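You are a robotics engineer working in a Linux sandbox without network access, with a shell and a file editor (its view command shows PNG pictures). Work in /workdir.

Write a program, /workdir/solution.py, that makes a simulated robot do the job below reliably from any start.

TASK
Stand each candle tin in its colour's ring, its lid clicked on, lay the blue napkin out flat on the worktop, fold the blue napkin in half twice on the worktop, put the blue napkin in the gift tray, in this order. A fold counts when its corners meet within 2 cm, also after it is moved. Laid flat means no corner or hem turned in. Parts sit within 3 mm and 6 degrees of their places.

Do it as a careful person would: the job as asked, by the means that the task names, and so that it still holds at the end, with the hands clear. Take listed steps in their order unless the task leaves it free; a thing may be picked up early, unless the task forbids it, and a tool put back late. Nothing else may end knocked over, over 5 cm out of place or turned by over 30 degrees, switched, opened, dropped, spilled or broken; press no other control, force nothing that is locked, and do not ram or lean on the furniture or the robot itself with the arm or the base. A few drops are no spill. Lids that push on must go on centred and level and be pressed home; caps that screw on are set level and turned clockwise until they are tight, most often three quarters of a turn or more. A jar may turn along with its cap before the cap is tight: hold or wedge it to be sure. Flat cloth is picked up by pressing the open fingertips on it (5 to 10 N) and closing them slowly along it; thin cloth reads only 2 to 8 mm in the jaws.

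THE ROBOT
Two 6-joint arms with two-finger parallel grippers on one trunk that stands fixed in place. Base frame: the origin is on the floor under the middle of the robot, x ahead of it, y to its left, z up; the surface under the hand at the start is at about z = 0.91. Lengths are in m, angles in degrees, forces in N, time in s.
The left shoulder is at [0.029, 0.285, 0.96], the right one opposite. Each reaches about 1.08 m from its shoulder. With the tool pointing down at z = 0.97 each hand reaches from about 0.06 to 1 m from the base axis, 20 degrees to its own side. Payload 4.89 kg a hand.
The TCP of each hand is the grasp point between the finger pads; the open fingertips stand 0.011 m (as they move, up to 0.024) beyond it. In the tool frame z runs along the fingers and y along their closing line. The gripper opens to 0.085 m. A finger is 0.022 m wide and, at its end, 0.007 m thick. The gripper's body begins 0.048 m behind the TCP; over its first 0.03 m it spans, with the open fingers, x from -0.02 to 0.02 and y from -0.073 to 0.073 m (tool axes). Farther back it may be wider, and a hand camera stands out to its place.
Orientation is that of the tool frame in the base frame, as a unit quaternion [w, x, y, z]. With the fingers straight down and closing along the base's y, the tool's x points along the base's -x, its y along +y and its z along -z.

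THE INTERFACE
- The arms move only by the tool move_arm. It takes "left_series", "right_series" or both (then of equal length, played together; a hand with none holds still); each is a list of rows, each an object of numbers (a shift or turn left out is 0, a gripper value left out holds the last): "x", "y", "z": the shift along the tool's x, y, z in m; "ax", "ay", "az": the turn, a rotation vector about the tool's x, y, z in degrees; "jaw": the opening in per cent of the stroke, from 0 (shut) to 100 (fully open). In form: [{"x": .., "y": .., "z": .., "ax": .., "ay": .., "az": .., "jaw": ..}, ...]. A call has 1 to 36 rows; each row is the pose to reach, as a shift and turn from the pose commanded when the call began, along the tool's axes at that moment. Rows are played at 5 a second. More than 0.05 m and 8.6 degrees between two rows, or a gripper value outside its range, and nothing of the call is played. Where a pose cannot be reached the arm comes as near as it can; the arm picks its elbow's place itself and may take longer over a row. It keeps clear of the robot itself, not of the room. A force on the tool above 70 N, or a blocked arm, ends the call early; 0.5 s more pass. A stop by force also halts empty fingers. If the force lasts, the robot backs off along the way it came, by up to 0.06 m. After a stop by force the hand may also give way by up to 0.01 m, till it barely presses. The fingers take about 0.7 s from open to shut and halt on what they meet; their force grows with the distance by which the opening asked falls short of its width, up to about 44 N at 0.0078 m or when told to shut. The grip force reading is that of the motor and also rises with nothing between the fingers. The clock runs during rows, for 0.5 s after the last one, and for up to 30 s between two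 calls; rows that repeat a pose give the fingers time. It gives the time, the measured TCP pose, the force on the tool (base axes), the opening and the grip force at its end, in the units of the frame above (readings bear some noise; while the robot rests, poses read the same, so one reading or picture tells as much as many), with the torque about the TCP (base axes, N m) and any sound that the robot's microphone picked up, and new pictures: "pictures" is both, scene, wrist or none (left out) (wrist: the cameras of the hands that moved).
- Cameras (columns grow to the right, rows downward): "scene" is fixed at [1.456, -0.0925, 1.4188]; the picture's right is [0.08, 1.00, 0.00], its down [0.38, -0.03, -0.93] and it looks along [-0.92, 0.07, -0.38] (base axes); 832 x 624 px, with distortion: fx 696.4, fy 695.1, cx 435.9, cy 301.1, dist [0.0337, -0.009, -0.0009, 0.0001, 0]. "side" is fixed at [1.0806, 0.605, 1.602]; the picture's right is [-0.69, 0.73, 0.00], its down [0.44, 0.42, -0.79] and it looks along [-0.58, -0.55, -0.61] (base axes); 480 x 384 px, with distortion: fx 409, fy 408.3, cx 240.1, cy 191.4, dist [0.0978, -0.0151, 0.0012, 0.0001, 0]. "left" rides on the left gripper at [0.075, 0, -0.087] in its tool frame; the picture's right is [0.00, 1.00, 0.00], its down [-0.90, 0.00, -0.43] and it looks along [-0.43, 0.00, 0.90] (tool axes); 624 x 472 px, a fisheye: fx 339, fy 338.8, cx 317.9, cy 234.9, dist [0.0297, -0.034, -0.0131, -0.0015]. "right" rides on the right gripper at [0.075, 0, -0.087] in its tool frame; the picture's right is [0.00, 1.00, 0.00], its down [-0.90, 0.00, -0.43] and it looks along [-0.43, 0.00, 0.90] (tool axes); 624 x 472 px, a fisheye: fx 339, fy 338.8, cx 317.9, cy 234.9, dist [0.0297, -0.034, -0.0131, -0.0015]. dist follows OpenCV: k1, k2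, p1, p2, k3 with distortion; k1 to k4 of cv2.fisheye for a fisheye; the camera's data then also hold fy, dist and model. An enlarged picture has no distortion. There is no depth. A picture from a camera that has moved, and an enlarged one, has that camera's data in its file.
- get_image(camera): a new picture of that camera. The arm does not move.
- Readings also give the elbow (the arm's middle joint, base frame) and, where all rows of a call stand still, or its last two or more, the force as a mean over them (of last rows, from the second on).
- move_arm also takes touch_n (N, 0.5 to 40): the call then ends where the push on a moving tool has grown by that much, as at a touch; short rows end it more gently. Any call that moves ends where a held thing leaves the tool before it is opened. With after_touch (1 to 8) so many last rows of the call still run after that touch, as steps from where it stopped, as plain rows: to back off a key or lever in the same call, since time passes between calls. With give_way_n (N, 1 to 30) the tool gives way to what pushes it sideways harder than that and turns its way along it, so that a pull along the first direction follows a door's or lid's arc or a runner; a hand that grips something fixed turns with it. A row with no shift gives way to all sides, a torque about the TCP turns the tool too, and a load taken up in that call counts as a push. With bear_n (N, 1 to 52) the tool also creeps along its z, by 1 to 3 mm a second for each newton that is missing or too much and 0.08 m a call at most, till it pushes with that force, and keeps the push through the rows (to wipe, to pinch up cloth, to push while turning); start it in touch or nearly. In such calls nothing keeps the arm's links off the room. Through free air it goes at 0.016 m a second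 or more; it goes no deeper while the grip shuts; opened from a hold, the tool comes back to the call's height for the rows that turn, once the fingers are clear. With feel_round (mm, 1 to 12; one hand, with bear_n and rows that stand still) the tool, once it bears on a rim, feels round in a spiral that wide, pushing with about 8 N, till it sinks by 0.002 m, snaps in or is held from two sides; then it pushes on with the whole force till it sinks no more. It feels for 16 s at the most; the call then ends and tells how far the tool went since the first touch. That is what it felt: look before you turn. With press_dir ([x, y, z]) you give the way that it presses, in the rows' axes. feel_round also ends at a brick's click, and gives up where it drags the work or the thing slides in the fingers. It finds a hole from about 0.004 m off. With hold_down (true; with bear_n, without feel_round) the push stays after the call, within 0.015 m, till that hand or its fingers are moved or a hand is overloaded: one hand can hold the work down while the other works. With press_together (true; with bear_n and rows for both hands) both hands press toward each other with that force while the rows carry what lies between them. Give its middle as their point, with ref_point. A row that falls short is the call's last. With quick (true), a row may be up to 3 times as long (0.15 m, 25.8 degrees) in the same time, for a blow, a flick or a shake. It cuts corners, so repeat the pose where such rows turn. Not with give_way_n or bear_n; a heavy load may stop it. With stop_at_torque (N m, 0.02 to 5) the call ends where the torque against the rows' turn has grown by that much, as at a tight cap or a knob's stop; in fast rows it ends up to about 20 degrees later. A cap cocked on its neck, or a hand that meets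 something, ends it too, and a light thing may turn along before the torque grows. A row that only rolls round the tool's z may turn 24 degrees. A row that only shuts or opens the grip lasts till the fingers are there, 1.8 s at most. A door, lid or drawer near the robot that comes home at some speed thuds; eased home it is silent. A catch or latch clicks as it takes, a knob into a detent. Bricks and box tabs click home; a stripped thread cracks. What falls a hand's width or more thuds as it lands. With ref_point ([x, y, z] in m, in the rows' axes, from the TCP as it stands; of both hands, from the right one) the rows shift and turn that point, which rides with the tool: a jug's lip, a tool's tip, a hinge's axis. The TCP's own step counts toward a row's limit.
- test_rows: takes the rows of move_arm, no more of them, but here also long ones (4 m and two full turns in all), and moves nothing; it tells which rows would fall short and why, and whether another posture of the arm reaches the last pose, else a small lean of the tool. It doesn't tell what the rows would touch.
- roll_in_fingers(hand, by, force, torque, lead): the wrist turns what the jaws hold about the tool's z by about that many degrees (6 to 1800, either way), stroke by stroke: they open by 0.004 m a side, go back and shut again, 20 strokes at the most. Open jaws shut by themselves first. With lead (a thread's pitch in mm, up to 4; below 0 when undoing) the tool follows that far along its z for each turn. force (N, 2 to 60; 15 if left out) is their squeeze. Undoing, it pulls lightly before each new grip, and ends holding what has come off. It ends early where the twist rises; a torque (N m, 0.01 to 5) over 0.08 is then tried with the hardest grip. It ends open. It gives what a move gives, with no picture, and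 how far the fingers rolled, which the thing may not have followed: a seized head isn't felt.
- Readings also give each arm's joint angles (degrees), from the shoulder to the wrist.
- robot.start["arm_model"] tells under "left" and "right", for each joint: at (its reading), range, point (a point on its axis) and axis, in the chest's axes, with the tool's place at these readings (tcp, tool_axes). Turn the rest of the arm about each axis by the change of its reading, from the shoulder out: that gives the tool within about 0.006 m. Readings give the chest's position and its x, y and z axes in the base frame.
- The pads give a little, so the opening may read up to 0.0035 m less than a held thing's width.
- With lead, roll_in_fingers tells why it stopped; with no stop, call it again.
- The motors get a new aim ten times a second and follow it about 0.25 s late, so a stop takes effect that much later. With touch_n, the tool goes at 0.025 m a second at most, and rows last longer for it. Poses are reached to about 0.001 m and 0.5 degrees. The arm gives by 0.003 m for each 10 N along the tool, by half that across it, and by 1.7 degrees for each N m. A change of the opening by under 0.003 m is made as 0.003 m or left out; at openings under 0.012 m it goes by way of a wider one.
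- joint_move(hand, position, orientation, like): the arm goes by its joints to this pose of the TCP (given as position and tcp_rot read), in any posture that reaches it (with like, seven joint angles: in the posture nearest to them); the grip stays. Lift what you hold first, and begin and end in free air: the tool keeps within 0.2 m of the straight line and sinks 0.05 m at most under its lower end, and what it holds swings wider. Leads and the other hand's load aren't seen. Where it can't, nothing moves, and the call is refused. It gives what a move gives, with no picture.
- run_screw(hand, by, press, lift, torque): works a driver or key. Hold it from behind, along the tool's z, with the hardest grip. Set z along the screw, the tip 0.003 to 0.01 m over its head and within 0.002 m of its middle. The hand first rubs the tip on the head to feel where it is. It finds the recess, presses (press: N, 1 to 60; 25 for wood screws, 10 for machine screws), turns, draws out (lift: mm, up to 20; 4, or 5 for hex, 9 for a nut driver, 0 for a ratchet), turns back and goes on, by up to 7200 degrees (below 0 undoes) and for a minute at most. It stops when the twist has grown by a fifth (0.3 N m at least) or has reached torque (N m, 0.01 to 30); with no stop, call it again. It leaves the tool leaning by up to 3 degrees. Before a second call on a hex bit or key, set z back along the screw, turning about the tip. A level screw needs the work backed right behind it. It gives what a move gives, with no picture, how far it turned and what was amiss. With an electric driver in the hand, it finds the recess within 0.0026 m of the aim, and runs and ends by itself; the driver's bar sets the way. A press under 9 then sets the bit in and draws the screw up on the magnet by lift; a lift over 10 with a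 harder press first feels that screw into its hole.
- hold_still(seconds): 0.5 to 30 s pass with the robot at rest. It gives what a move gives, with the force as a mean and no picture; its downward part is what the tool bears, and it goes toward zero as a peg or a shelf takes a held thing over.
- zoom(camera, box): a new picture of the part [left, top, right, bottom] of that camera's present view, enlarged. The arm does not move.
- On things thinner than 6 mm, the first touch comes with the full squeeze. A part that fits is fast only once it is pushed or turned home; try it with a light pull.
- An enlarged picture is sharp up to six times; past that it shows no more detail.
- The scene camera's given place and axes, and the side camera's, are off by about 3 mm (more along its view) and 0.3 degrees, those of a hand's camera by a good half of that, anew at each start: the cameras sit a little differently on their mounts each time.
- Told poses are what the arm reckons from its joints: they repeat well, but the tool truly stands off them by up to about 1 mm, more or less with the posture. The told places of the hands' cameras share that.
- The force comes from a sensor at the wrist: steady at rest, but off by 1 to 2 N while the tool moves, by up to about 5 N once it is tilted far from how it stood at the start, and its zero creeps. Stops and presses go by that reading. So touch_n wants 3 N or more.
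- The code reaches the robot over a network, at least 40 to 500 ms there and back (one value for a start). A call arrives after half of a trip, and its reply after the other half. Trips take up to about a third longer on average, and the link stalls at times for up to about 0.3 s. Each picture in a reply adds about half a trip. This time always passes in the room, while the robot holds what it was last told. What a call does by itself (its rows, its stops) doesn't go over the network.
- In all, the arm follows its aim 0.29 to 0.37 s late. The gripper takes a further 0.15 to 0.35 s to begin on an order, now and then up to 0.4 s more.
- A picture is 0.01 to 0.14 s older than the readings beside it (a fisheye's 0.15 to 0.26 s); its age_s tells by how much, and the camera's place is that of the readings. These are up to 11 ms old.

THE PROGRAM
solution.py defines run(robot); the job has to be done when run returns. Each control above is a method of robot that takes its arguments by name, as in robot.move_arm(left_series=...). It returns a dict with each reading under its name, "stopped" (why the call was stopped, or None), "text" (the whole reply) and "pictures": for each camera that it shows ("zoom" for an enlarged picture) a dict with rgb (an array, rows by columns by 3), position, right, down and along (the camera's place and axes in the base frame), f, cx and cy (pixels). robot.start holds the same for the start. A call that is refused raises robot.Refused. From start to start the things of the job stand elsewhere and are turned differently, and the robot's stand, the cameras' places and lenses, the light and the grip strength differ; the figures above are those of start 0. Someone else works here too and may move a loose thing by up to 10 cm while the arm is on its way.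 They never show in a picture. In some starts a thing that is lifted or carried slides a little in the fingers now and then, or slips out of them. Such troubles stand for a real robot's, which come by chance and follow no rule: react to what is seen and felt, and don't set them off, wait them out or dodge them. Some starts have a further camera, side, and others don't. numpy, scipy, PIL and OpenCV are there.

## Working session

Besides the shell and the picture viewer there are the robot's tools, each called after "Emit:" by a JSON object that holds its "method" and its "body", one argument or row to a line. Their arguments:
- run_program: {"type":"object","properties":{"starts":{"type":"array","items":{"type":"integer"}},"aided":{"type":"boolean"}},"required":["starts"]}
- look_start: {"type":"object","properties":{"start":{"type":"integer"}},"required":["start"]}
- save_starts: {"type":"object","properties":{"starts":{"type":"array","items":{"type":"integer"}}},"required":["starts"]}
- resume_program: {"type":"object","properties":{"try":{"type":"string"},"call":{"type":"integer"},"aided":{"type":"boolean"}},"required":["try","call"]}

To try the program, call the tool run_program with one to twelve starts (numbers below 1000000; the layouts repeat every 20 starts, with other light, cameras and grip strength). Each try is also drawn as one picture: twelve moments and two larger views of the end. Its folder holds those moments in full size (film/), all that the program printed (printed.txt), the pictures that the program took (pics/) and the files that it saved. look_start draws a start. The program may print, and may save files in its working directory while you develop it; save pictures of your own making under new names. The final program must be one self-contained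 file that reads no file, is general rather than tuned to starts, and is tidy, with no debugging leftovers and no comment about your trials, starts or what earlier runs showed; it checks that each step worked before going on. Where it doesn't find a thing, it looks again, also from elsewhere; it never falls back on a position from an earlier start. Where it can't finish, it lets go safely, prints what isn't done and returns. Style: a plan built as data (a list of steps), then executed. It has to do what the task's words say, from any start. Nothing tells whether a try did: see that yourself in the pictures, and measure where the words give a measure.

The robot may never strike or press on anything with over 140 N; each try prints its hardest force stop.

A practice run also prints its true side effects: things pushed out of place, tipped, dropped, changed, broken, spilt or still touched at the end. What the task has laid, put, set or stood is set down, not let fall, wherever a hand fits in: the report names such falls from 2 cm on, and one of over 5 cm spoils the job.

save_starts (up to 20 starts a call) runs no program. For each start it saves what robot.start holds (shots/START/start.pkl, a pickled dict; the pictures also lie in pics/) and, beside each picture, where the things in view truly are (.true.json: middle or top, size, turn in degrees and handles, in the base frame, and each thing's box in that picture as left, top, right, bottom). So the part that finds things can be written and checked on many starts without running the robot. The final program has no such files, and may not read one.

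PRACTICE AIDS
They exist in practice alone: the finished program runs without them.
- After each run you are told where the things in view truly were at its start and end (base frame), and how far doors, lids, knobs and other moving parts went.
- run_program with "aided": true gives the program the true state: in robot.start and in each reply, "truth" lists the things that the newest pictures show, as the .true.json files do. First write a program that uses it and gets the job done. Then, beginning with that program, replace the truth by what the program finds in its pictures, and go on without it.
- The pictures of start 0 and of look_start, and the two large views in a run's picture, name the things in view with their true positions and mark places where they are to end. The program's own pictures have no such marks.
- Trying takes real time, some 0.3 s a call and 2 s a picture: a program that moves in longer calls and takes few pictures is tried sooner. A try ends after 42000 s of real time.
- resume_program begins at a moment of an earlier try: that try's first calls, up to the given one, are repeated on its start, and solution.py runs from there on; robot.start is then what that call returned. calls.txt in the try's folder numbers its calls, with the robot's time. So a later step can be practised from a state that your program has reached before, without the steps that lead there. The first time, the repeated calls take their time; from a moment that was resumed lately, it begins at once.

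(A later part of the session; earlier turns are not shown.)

View /workdir/v/t.jpg

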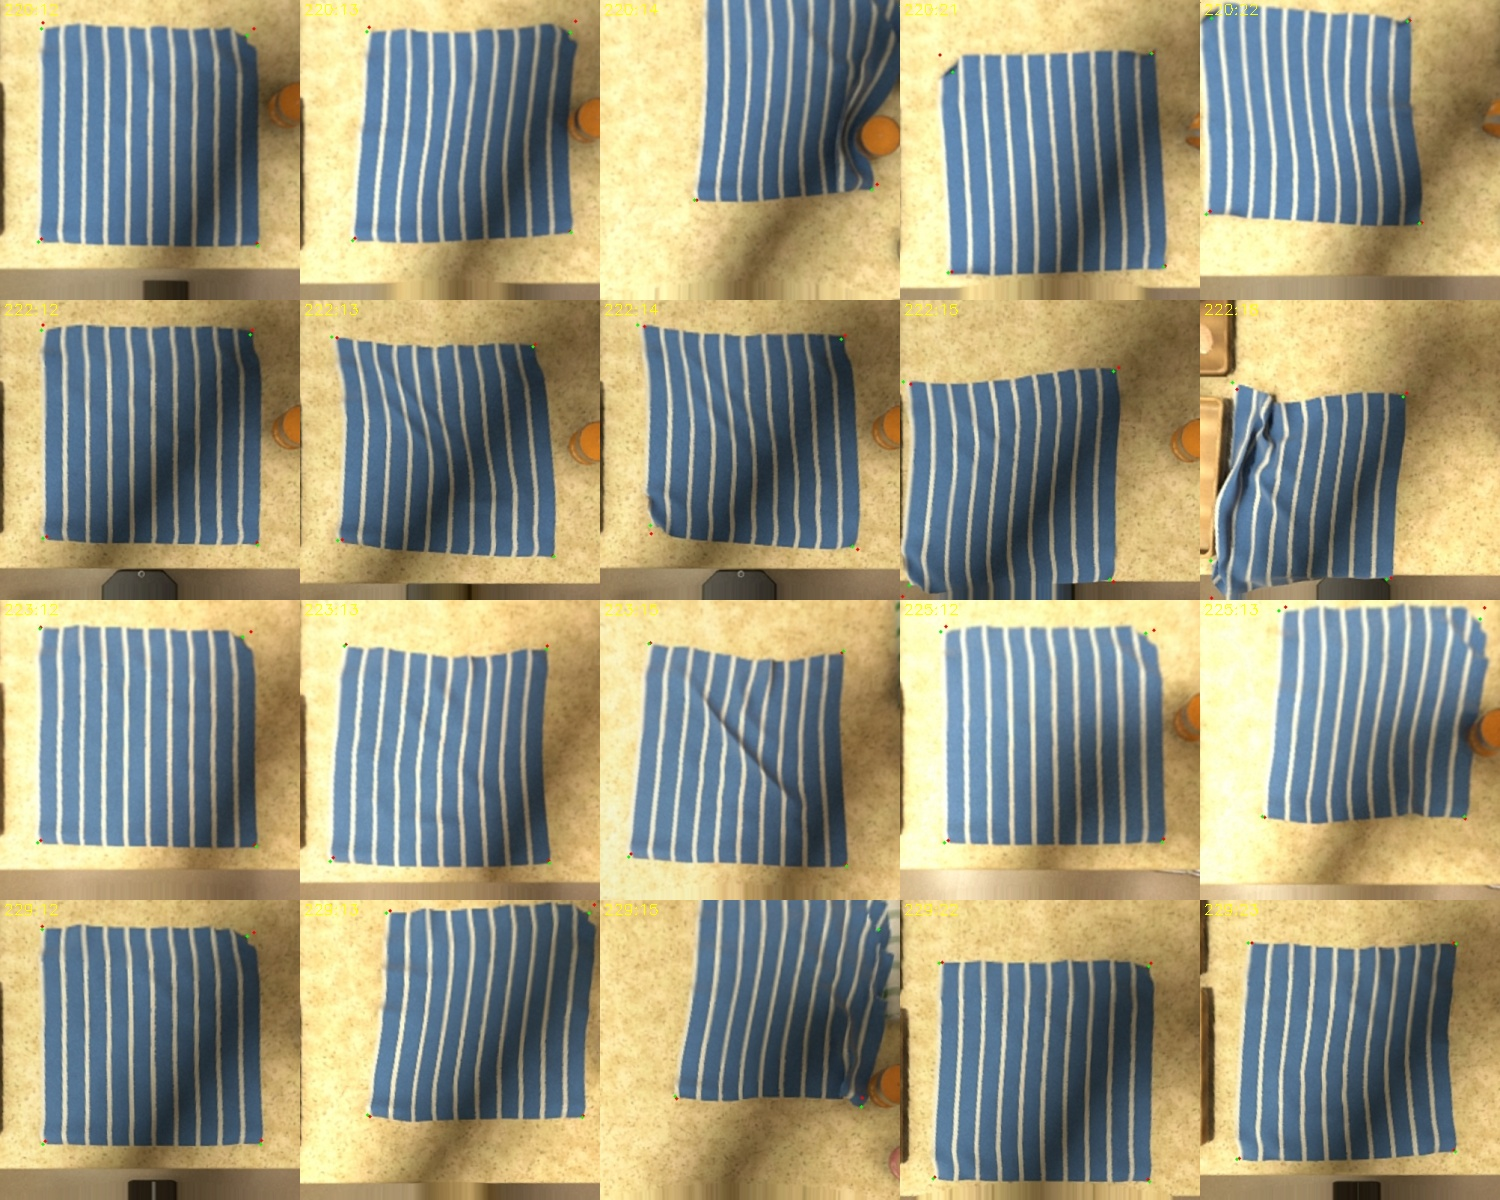

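```bash
cd /workdir && ls && wc -l src/*.py
```

```text
dev
geo.py
grid.py
mk.sh
nap.sh
nap1.sh
pics
pk.py
rows.py
runs
seq.py
sheet.py
shots
solution.py
src
start0
truth.py
v
   62 src/a_head.py
  101 src/b_see.py
  204 src/c_find.py
  208 src/d_arms.py
  137 src/e_bench.py
  172 src/f_tins.py
  420 src/g_napkin.py
   48 src/z_run.py
 1352 total
```

```bash
cd /workdir && cat src/g_napkin.py
```

```text
# ---------------------------------------------------------------- the napkin: looking and holding

OVERHANG = 0.015  # how far the napkin's end stands over the worktop's edge to be gripped
SCOOP = -60  # lean of a hand that grips it there
ABREAST = 0.05  # half the distance between two hands that hold one end of the folded napkin
CLOSE = 0.063  # half the least distance between two upright hands
EVEN, REACHING = (12, 12), (2, 25)  # how far the left and the right one then lean away from the other

# Length and breadth of the napkin's blue as seen from above, and how far an outline may be off them.
Form = namedtuple('Form', 'long short slack blunt bulge')
FLAT = Form(0.288, 0.285, 0.012, 0.0085, 0.018)
DOG_EARED = Form(0.288, 0.283, 0.014, 0.035, 0.03)
DOUBLED = Form(0.283, 0.142, 0.014, 0.02, 0.014)
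QUARTERED = Form(0.147, 0.145, 0.015, 0.02, 0.014)


def lane(bench):
    """y of the middle of the strip of worktop on which the napkin is worked."""
    return bench.tray[1] - 0.475


def bed(bench):
    """The middle of the napkin's place in the tray."""
    return bench.tray + turned(NAPKIN_BED, bench.tray_turn)


def look_at_napkin(bench, xy=None, height=0.42):
    """Finds the napkin and looks at it from straight above."""
    home = np.array([bench.edge + 0.16, lane(bench)])
    for guess in (home if xy is None else xy, home + [0, 0.22], home - [0, 0.25], home + [0.18, 0]):
        for _ in range(3):
            pic = bench.look_down('left' if guess[1] > -0.08 else 'right', guess, height)
            view = TopView(pic, guess, 0.3, TABLE + 0.002)
            mask = blue(view) * (view.xy[..., 0] > bench.edge - 0.06)
            points = outline(view, mask)
            if points is None:
                break
            cloth = Cloth(view, mask, points)
            LOGCLOTH(cloth)
            if apart(cloth.centre, guess) < 0.06:
                return cloth
            guess = cloth.centre
    raise Trouble('the napkin is not to be seen')


def lies_as(cloth, form):
    """Whether the outline is a clean rectangle of this form."""
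    short, long = sorted((cloth.sides[:2] + cloth.sides[2:]) / 2)
    return (cloth.blunt.max() < form.blunt and cloth.bulge < form.bulge and np.abs(cloth.sides[:2] - cloth.sides[2:]).max() < 0.02
            and max(abs(long - form.long), abs(short - form.short)) < form.slack)


def last_seen(bench):
    """The napkin as the step before left it or, after a trouble, as it is now."""
    cloth, bench.cloth = bench.cloth or look_at_napkin(bench), None
    return cloth


def pair(middle, height, half, turn=0.0, lean=0.0, yaw=None, width=0.0, splay=(0, 0)):
    """Both hands, half from the middle on either side, leaning about the line between them.
    Their cameras are on the outside, unless a yaw is given for both."""
    return {hand: within_reach(hand, by_tips(at(middle + turned([0, side * half], turn), TABLE + height),
                                             width, turn + (yaw or -90 * side), turned([0, lean], turn), outward))
            for (hand, side), outward in zip(SIDE.items(), splay)}


def pair_of(left, right):
    """Middle, half distance and turn of two spots."""
    return (left + right) / 2, apart(left, right) / 2, heading(turned(left - right, -90))


def go_through(arms, stations, **options):
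    return arms.go({hand: [station[hand] for station in stations] for hand in stations[0]}, **options)


def part(arms, xy, splay):
    """Takes the two hands up over xy and away from each other."""
    go_through(arms, [pair(xy, 0.16, ABREAST, lean=-30, splay=splay), pair([xy[0], min(xy[1], 0.1)], 0.18, 0.2, lean=-20)])


def come_down(bench, spots, width):
    """Brings the fingertips of the hands just over their spots on the worktop, given as (xy, yaw)."""
    arms = bench.arms
    close = len(spots) == 2 and apart(*(xy for xy, _ in spots.values())) < 2 * CLOSE
    goals = {hand: within_reach(hand, by_tips(at(xy, TABLE + 0.004 + 0.002 * close), width, yaw, splay=EVEN[0] * close))
             for hand, (xy, yaw) in spots.items()}
    above = {hand: within_reach(hand, shifted(goal, z=0.06)) for hand, goal in goals.items()}
    if len(goals) == 1:
        bench.travel(*next(iter(above.items())), width=width)
    else:
        arms.go({hand: [within_reach(hand, shifted(p, y=0.08 * SIDE[hand] * close, z=SAFE + 0.03 - p[2])), p]
                 for hand, p in above.items()}, width=width)
    arms.move({hand: shifted(goal, z=0.015) for hand, goal in goals.items()}, step=0.02)
    arms.move(goals, step=0.008)


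def holds_cloth(arms, hand, least=0.0006, most=0.0135):
    return least < arms.width(hand) < most


def check_held(arms, hands=HANDS):
    LOG('held', [(arms.width(h), arms.state[h + '_finger_force'], np.round(arms.force(h), 1).tolist()) for h in hands])
    if not all(holds_cloth(arms, hand) for hand in hands):
        raise Trouble('the cloth slipped out of the fingers')


def pinch(bench, spots, width):
    """Presses the open fingertips on the cloth and closes them along it."""
    arms = bench.arms
    come_down(bench, spots, width)
    widths = [width, width, *np.linspace(width, 0, 6), 0, 0]
    arms.play({hand: [(arms.aim[hand], w) for w in widths] for hand in spots}, bear_n=7)
    arms.move({hand: shifted(arms.measured(hand), z=0.002) for hand in spots}, width=0.0, rest=2)
    LOG('held', [(arms.width(h), arms.state[h + '_finger_force'], np.round(arms.force(h), 1).tolist()) for h in spots])
    if not all(holds_cloth(arms, hand, least=0.00135) for hand in spots):
        raise Trouble('the fingers did not take the cloth')


def pull_taut(arms, place, half):
    """Draws the hands apart till the cloth between them is taut; place gives their poses for a half distance."""
    arms.move(place(half), step=0.004, touch_n=3)
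    check_held(arms)
    tips = [arms.measured(h)[:3] + attitude(arms.measured(h)).apply([0, 0, fingertips(0)]) for h in HANDS]
    return apart(*tips) / 2 - 0.0015


def lift_off(arms, hands):
    """Lifts the fingertips off the cloth, and the hands away from each other."""
    arms.go({hand: [within_reach(hand, p) for p in (shifted(arms.aim[hand], z=0.04), shifted(raised(arms.aim[hand], SAFE), y=0.06 * SIDE[hand]))]
             for hand in hands})


def slide(bench, cloth, shifts):
    """Draws the left and the right side of the napkin along x, with fingertips pressed on its leading end."""
    arms, ahead = bench.arms, np.mean(shifts) > 0
    spots = {}
    for hand, k, shift in zip(HANDS, (3, 2) if ahead else (0, 1), shifts):
        corner = cloth.nearest(cloth.corners[k])
        xy = corner + turned([SV['x'] * (-1 if ahead else 1), -SV['y'] * SIDE[hand]], cloth.turn)
        spots[hand] = (np.array([max(xy[0], bench.edge + 0.014 - min(shift, 0)), xy[1]]), -SV['yaw'] * SIDE[hand])
    if spots['left'][0][1] - spots['right'][0][1] < 0.09:
        spots = {'left': (cloth.heart, 0)}
    come_down(bench, spots, SV['w'])
    ends = {hand: shifted(arms.aim[hand], shift, 0.001 * SIDE[hand]) for hand, shift in zip(spots, shifts)}
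    arms.play({hand: [(arms.aim[hand], w) for w in SV['ws']] for hand in spots}, bear_n=SV['n'])
    arms.move({hand: within_reach(hand, raised(end, arms.aim[hand][2])) for hand, end in ends.items()},
              step=SV['step'], rest=1, bear_n=SV['n'])
    LOG('slid', [arms.force(h).tolist() for h in spots])
    lift_off(arms, spots)
    return look_at_napkin(bench, cloth.centre + [np.mean(shifts), 0])


def wipe_corner(bench, cloth, k, under):
    """Holds the napkin down with one hand and wipes a turned corner open with the other.
    A corner that may be turned under is first rolled out by drawing it inward."""
    arms, corner = bench.arms, cloth.corners[k]
    wiper, holder = HANDS if k in (0, 3) else HANDS[::-1]
    out = unit(corner - cloth.centre)
    strokes = [(0.014 + cloth.blunt[k], 0.05 + cloth.blunt[k], 6)] * under + [(0.04 + 2 * cloth.blunt[k], -0.012, 3.5)]
    yaw = (heading(out) + 90) % 180 - 90 - 90 * SIDE[wiper]
    come_down(bench, {wiper: (corner - strokes[0][0] * out, yaw), holder: (corner - 0.28 * out, -90 * SIDE[holder])}, 0.0)
    arms.bear(holder, 14, hold_down=True)
    for start, end, force in strokes:
        first, last = (within_reach(wiper, by_tips(at(corner - run * out, TABLE + 0.004), 0.0, yaw)) for run in (start, end))
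        arms.move({wiper: [shifted(arms.aim[wiper], z=0.025), shifted(first, z=0.025), first]}, step=0.01, touch_n=force)
        arms.bear(wiper, force, rows=2)
        arms.move({wiper: raised(last, arms.aim[wiper][2])}, step=0.007, rest=1, bear_n=force)
        LOG('wiped', k, under, arms.force(wiper), arms.force(holder))
    lift_off(arms, HANDS)
    return look_at_napkin(bench, cloth.centre)


def lay_down(bench, hands):
    """Trails the cloth that these hands hold down onto the middle of the worktop."""
    arms = bench.arms
    height = max(np.mean([arms.aim[hand][2] for hand in hands]) - TABLE, 0.1)
    for other in set(HANDS) - set(hands):
        arms.move({other: [raised(arms.aim[other], TABLE + height), pose((0.5, lane(bench) + 0.45 * SIDE[other], 1.2))]})
    x, y = np.mean([arms.aim[hand][:2] for hand in hands], axis=0)
    for place in ((x, y, height), (bench.edge + 0.08 + 0.7 * height, lane(bench), height), (bench.edge + 0.08, lane(bench), 0.04)):
        shift = np.add(place, [0, 0, TABLE]) - np.mean([arms.aim[hand][:3] for hand in hands], axis=0)
        arms.move({hand: within_reach(hand, shifted(arms.aim[hand], *shift)) for hand in hands}, step=0.03)
    bench.hem_faces = (1, 0)


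# ---------------------------------------------------------------- the napkin: laying it flat

def fetch_back(bench, cloth):
    """Takes the napkin off the tray and onto the worktop."""
    arms = bench.arms
    pinch(bench, {'left': (cloth.heart, -90)}, 0.04)
    arms.go({'left': within_reach('left', raised(arms.aim['left'], TABLE + 0.3))}, step=0.03)
    lay_down(bench, ['left'])
    arms.grip(['left'], 0.03)


def all_on_top(bench, cloth):
    """Draws the napkin in till none of it hangs over the worktop's edge."""
    for _ in range(3):
        if cloth.points[:, 0].min() > bench.edge + 0.003:
            break
        spread = cloth.area > 0.7 * NAPKIN ** 2
        shifts = bench.edge + NAPKIN + 0.024 - cloth.corners[[3, 2], 0]
        cloth = slide(bench, cloth, np.maximum(shifts, 0.01) if spread else (0.07, 0.07))
    return cloth


def shake_out(bench, cloth):
    """Lifts the napkin by the ends of a hem, draws it taut and trails it over the worktop.
    A whole hem is let go just beyond the edge, where it drops open."""
    arms, y = bench.arms, lane(bench)
    corners = sorted(find_hem(cloth.view, cloth.mask, bench.hem_faces), key=lambda corner: -corner.xy[1])
    depth = (0.011, 0.016, 0.021)[bench.misses % 3]
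    spots = {hand: (c.xy + 0.011 * c.along + depth * c.inward, heading(turned(c.along, 90 * SIDE[hand])) - 90 * SIDE[hand])
             for hand, c in zip(HANDS, corners)}
    LOG('hem', spots)
    bench.misses += 1
    pinch(bench, spots, 0.032)
    bench.misses = 0
    middle, half, turn = pair_of(*(xy for xy, _ in spots.values()))
    arms.go({hand: within_reach(hand, shifted(arms.aim[hand], z=0.06)) for hand in HANDS}, step=0.03)
    high, splay = np.array([bench.edge + 0.2, y]), EVEN if half < CLOSE else (0, 0)
    go_through(arms, [pair(middle + (high - middle) * t, 0.08 + 0.215 * t, half, turn * (1 - t), -20 * t, splay=splay)
                      for t in (0.3, 0.65, 1)], step=0.04)
    FAIL('drop', bench)
    check_held(arms)
    half = pull_taut(arms, lambda h: pair(high, 0.295, h, lean=-20, splay=splay), 0.145)
    LOG('half', half)
    bench.hem_faces = (1, 0)
    end = bench.edge + (0 if half > 0.1 and not V.get('ontable') else 0.06)
    way = ((0.32, 0.29, -35), (0.32, 0.285, -35), (0.28, 0.225, -30), (0.12, 0.05, -5), (0.03, 0.01, 0), (-0.008, 0.006, 0))
    go_through(arms, [pair([min(end + x, bench.edge + 0.32), y], z, half, lean=lean, splay=splay) for x, z, lean in way], step=0.03)
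    check_held(arms)
    arms.go(pair([end - 0.02, y], 0.006, half, splay=splay), width=0.03, rest=2)
    go_through(arms, [pair([end - 0.02, y], 0.12, half, splay=splay), pair([end, y], 0.13, max(half, 0.13))])


def lay_flat(bench):
    cloth = look_at_napkin(bench)
    if cloth.centre[1] > bed(bench)[1] - 0.12:
        fetch_back(bench, cloth)
        cloth = look_at_napkin(bench)
    cloth = all_on_top(bench, cloth)
    if bench.wiped or not lies_as(cloth, DOG_EARED):
        bench.wiped = []
        shake_out(bench, cloth)
        cloth = all_on_top(bench, look_at_napkin(bench, np.array([bench.edge + 0.13, lane(bench)])))
    while lies_as(cloth, DOG_EARED) and cloth.blunt.max() > FLAT.blunt and bench.wiped.count(cloth.blunt.argmax()) < 3:
        k = cloth.blunt.argmax()
        bench.wiped.append(k)
        cloth = all_on_top(bench, wipe_corner(bench, cloth, k, bench.wiped.count(k) == 2))
    if not lies_as(cloth, FLAT) or cloth.points[:, 0].min() < bench.edge:
        bench.wiped.append(None)
        if cloth.area > 0.8 * NAPKIN ** 2:
            bench.hem_faces = (-1, 0)
        raise Trouble('it does not lie flat yet')
    bench.cloth, bench.wiped = cloth, []


# ---------------------------------------------------------------- the napkin: folding it and putting it in

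def near_end(bench, cloth, form):
    """The left and the right corner of the folded napkin's near end.
    An end that stands far over the edge droops, so the doubled napkin is also measured from its far end."""
    ends = cloth.corners[:2].copy()
    if form is DOUBLED:
        ends[:, 0] = np.minimum(ends[:, 0] - STRIPE * (not bench.white_far),
                                cloth.corners[[3, 2], 0] + STRIPE * bench.white_far - NAPKIN - 0.002)
    return ends


def end_at_edge(bench, cloth, form):
    """Checks the napkin's folded form, and slides it till its near end stands the right way over the edge."""
    for _ in range(4):
        over = bench.edge - near_end(bench, cloth, form)[:, 0]
        LOG('near end', np.round(over, 4), bench.white_far)
        in_shape = lies_as(cloth, form)
        if in_shape and over.min() > 0.004 and over.max() < 0.027 and 0.01 < over.mean() < 0.023:
            return cloth
        drooping = over.max() > 0.022 and abs(cloth.sides[2] - form.short) < form.slack and cloth.area > 0.75 * form.long * form.short
        if not (in_shape or drooping) or np.abs(over).max() > 0.12 or cloth.sides[1] < cloth.sides[0] - 0.03:
            break
        cloth = slide(bench, cloth, over - OVERHANG if in_shape else over - 0.012)
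    raise Rumpled('it does not lie neatly folded at the edge')


def fold_once(bench):
    """Lifts the napkin along its middle line and lays it down doubled, one end over the worktop's edge."""
    arms, cloth = bench.arms, last_seen(bench)
    if not lies_as(cloth, FLAT):
        raise Rumpled('it does not lie flat any more')
    left, right = cloth.middle_of(3), cloth.middle_of(1)
    across, inset = unit(left - right), 0.012
    white_left = cloth.whiteness(3) > cloth.whiteness(1)
    left, right = left + across * (STRIPE * white_left - inset), right - across * (STRIPE * (not white_left) - inset)
    bench.hem_faces, bench.white_far = (-1, 0), white_left
    pinch(bench, {'left': (left, heading(across)), 'right': (right, heading(across))}, 0.034)
    middle, half, turn = pair_of(left, right)

    def hanging(xy, half, turn):
        return pair(xy, 0.17, half, turn, yaw=90)

    arms.go(hanging(middle, half, turn), step=0.025)
    half = pull_taut(arms, lambda h: hanging(middle, h, turn), half + 0.008)
    LOG('half', half, white_left, cloth.whiteness(3), cloth.whiteness(1))
    crease = np.array([bench.edge - OVERHANG + NAPKIN / 2 + V.get('over', 0), min(lane(bench) + 0.11, 0.125)])

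    def along(run, z, lean):
        return pair(crease + [0, run], z, half, -90, lean, yaw=90)

    start = crease - [0, 0.22]
    go_through(arms, [hanging(middle + (start - middle) * t, half, turn - (90 + turn) * t)
                      for t in np.linspace(0, 1, 9)[1:]], rest=2)
    check_held(arms)
    way = ((-0.22, 0.142, 0), (-0.15, 0.119, -10), (-0.1, 0.083, -20), (-0.05, 0.035, -35), (0, 0.012, -35))
    go_through(arms, [along(*stop) for stop in way], step=0.02)
    check_held(arms)
    bench.hem_faces = (0, -1)
    arms.go(along(0, 0.016, -35), width=max(map(arms.width, HANDS)) + 0.012, rest=2)
    go_through(arms, [along(0.025, 0.03, -35), along(0.025, 0.09, -20)], step=0.015)
    arms.go({hand: pose((bench.edge + 0.1, 0.22 * SIDE[hand], SAFE + 0.07)) for hand in HANDS})
    bench.cloth = end_at_edge(bench, look_at_napkin(bench, crease - [0, 0.07]), DOUBLED)
    FAIL('f1', bench)


def grip_overhang(bench, y, splay):
    """Takes all layers of the end that stands over the worktop's edge between the fingers of both hands."""
    arms = bench.arms

    def lower_tips(run, z, width):
        middle = np.array([run, z]) + turned([width / 2, 0], -SCOOP)
        return pair([bench.edge + middle[0], y], middle[1], ABREAST, lean=SCOOP, width=width, splay=splay)

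    go_through(arms, [pair([bench.edge + 0.05, y], 0.16, half, lean=-20, width=0.06, splay=splay) for half in (0.17, ABREAST)]
               + [lower_tips(-0.045, 0.03, 0.06)], width=0.06)
    go_through(arms, [lower_tips(-0.042, -0.036, 0.06), lower_tips(-0.022, -0.036, 0.06)], step=0.02)
    arms.move(lower_tips(-0.008, -0.036, 0.06), step=0.005, touch_n=8)
    rise = [(z, w, w) for z, w in zip(np.linspace(-0.032, -0.008, 6), np.linspace(0.055, 0.03, 6))]
    rise += [(-0.008, 0.03, w) for w in (0.03, 0.02, 0.01, 0, 0, 0, 0)]
    arms.play({hand: [(lower_tips(-0.008, z, w)[hand], opening) for z, w, opening in rise] for hand in HANDS})
    LOG('held', [(arms.width(h), arms.state[h + '_finger_force'], np.round(arms.force(h), 1).tolist()) for h in HANDS])
    if not all(holds_cloth(arms, hand, 0.0012, 0.008) for hand in HANDS):
        arms.grip(HANDS, 0.03, rows=4)
        go_through(arms, [lower_tips(-0.05, -0.008, 0.03), lower_tips(-0.05, 0.04, 0.03)], step=0.01)
        part(arms, [bench.edge + 0.05, y], splay)
        raise Trouble('the fingers did not take its end cleanly')


def fold_again(bench):
    """Draws the doubled napkin over the edge by one end till the other end stands over it, and lays end on end."""
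    arms, cloth = bench.arms, end_at_edge(bench, last_seen(bench), DOUBLED)
    (x, y), half, askew = pair_of(*near_end(bench, cloth, DOUBLED))
    grip_overhang(bench, y, EVEN)
    bench.white_far = not bench.white_far
    bite = bench.edge + 0.001 - x
    flap = NAPKIN / 2 - bite

    def along(run, z, lean):
        return pair([bench.edge - OVERHANG + run, y], z, ABREAST, lean=lean, splay=EVEN)

    def page(angle):
        return NAPKIN / 2 + flap * np.cos(np.radians(angle)), 0.012 + 0.8 * flap * np.sin(np.radians(angle))

    way = ((0.035, 0.05, -55), (0.06, 0.15, -35), (0.05, 0.25, -20), (0.03, 0.3, -15), (-0.04, 0.3, -15))
    go_through(arms, [along(*stop) for stop in way], step=0.03, rest=3)
    check_held(arms)
    way = ((-0.04, 0.24, -10), (0.03, 0.2, -5), (0.12, 0.14, 0), (0.21, 0.06, 15), (NAPKIN - bite - 0.005, 0.018, 20))
    go_through(arms, [along(*stop) for stop in way], step=0.02)
    check_held(arms)
    go_through(arms, [along(*page(angle), 20 - angle * 20 / 105) for angle in range(15, 106, 15)], step=0.02, rest=2)
    found = find_end(bench.eyes.picture('left'), np.array([bench.edge, y]))
    if not found:
        raise Rumpled('its other end is not to be seen')
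    corner, turn = found
    base = corner - turned([STRIPE * (not bench.white_far), half], turn)
    LOG('base', np.round(base - [bench.edge, y], 4), round(turn, 1), round(askew, 1))

    def over_base(run, z, lean, width=0.0):
        return pair(base + turned([run, 0], turn), z, ABREAST, turn - askew, lean, width=width, splay=EVEN)

    go_through(arms, [over_base(*page(angle), SCOOP * min((angle - 105) / 60, 1)) for angle in range(120, 181, 15)], step=0.02)
    check_held(arms)
    gap = max(map(arms.width, HANDS)) + 0.01
    arms.go(over_base(bite, 0.01 + gap / 2, SCOOP, gap), width=gap, rest=3)
    go_through(arms, [over_base(-0.025, z + gap / 2, SCOOP, gap) for z in (0.008, 0.045)], step=0.01)
    part(arms, [bench.edge + 0.05, y], EVEN)
    bench.cloth = end_at_edge(bench, look_at_napkin(bench, base + [NAPKIN / 4, 0], 0.3), QUARTERED)
    FAIL('f2', bench)


def put_in_tray(bench):
    """Grips all layers of the folded napkin, carries it to the tray and lays it in, creased side first."""
    arms = bench.arms
    bench.survey_tray()
    (x, y), _, askew = pair_of(*near_end(bench, end_at_edge(bench, last_seen(bench), QUARTERED), QUARTERED))
    grip_overhang(bench, y, REACHING)

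    def in_bed(run, z, lean, width=0.0):
        return pair(bed(bench) + turned([run + bench.edge - OVERHANG - x, 0], bench.tray_turn), TRAY_FLOOR - TABLE + z,
                    ABREAST, bench.tray_turn - askew, lean, width=width, splay=REACHING)

    lift = ((0.015, 0.05, -55), (0.05, 0.13, -50), (0.07, 0.19, -50))
    go_through(arms, [pair([bench.edge + run, y], z, ABREAST, lean=lean, splay=REACHING) for run, z, lean in lift]
               + [in_bed(0.03, 0.185, -50), in_bed(0.061, 0.16, -50)], step=0.025, rest=3)
    check_held(arms)
    way = ((0.061, 0.13, -50), (0.034, 0.11, -50), (0.002, 0.085, -50), (-0.026, 0.055, -45), (-0.044, 0.028, -40),
           (-0.048, 0.016, -35), (-0.054, 0.016, -35))
    go_through(arms, [in_bed(*stop) for stop in way], step=0.012)
    check_held(arms)
    gap = max(map(arms.width, HANDS)) + 0.013
    arms.go(in_bed(-0.055, 0.02, -35, gap), width=gap, rest=3)
    go_through(arms, [in_bed(-0.073, 0.042, -35, gap), in_bed(-0.08, 0.1, -35, gap)], step=0.01)
    part(arms, bed(bench) - [0.06, 0], REACHING)
    cloth = look_at_napkin(bench, bed(bench), 0.3)
    LOG('in bed', np.round(cloth.centre - bed(bench), 3))
    FAIL('tray', bench)
    if apart(cloth.centre, bed(bench)) > 0.03 or not lies_as(cloth, QUARTERED):
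        raise Rumpled('it does not lie folded in its place')
```

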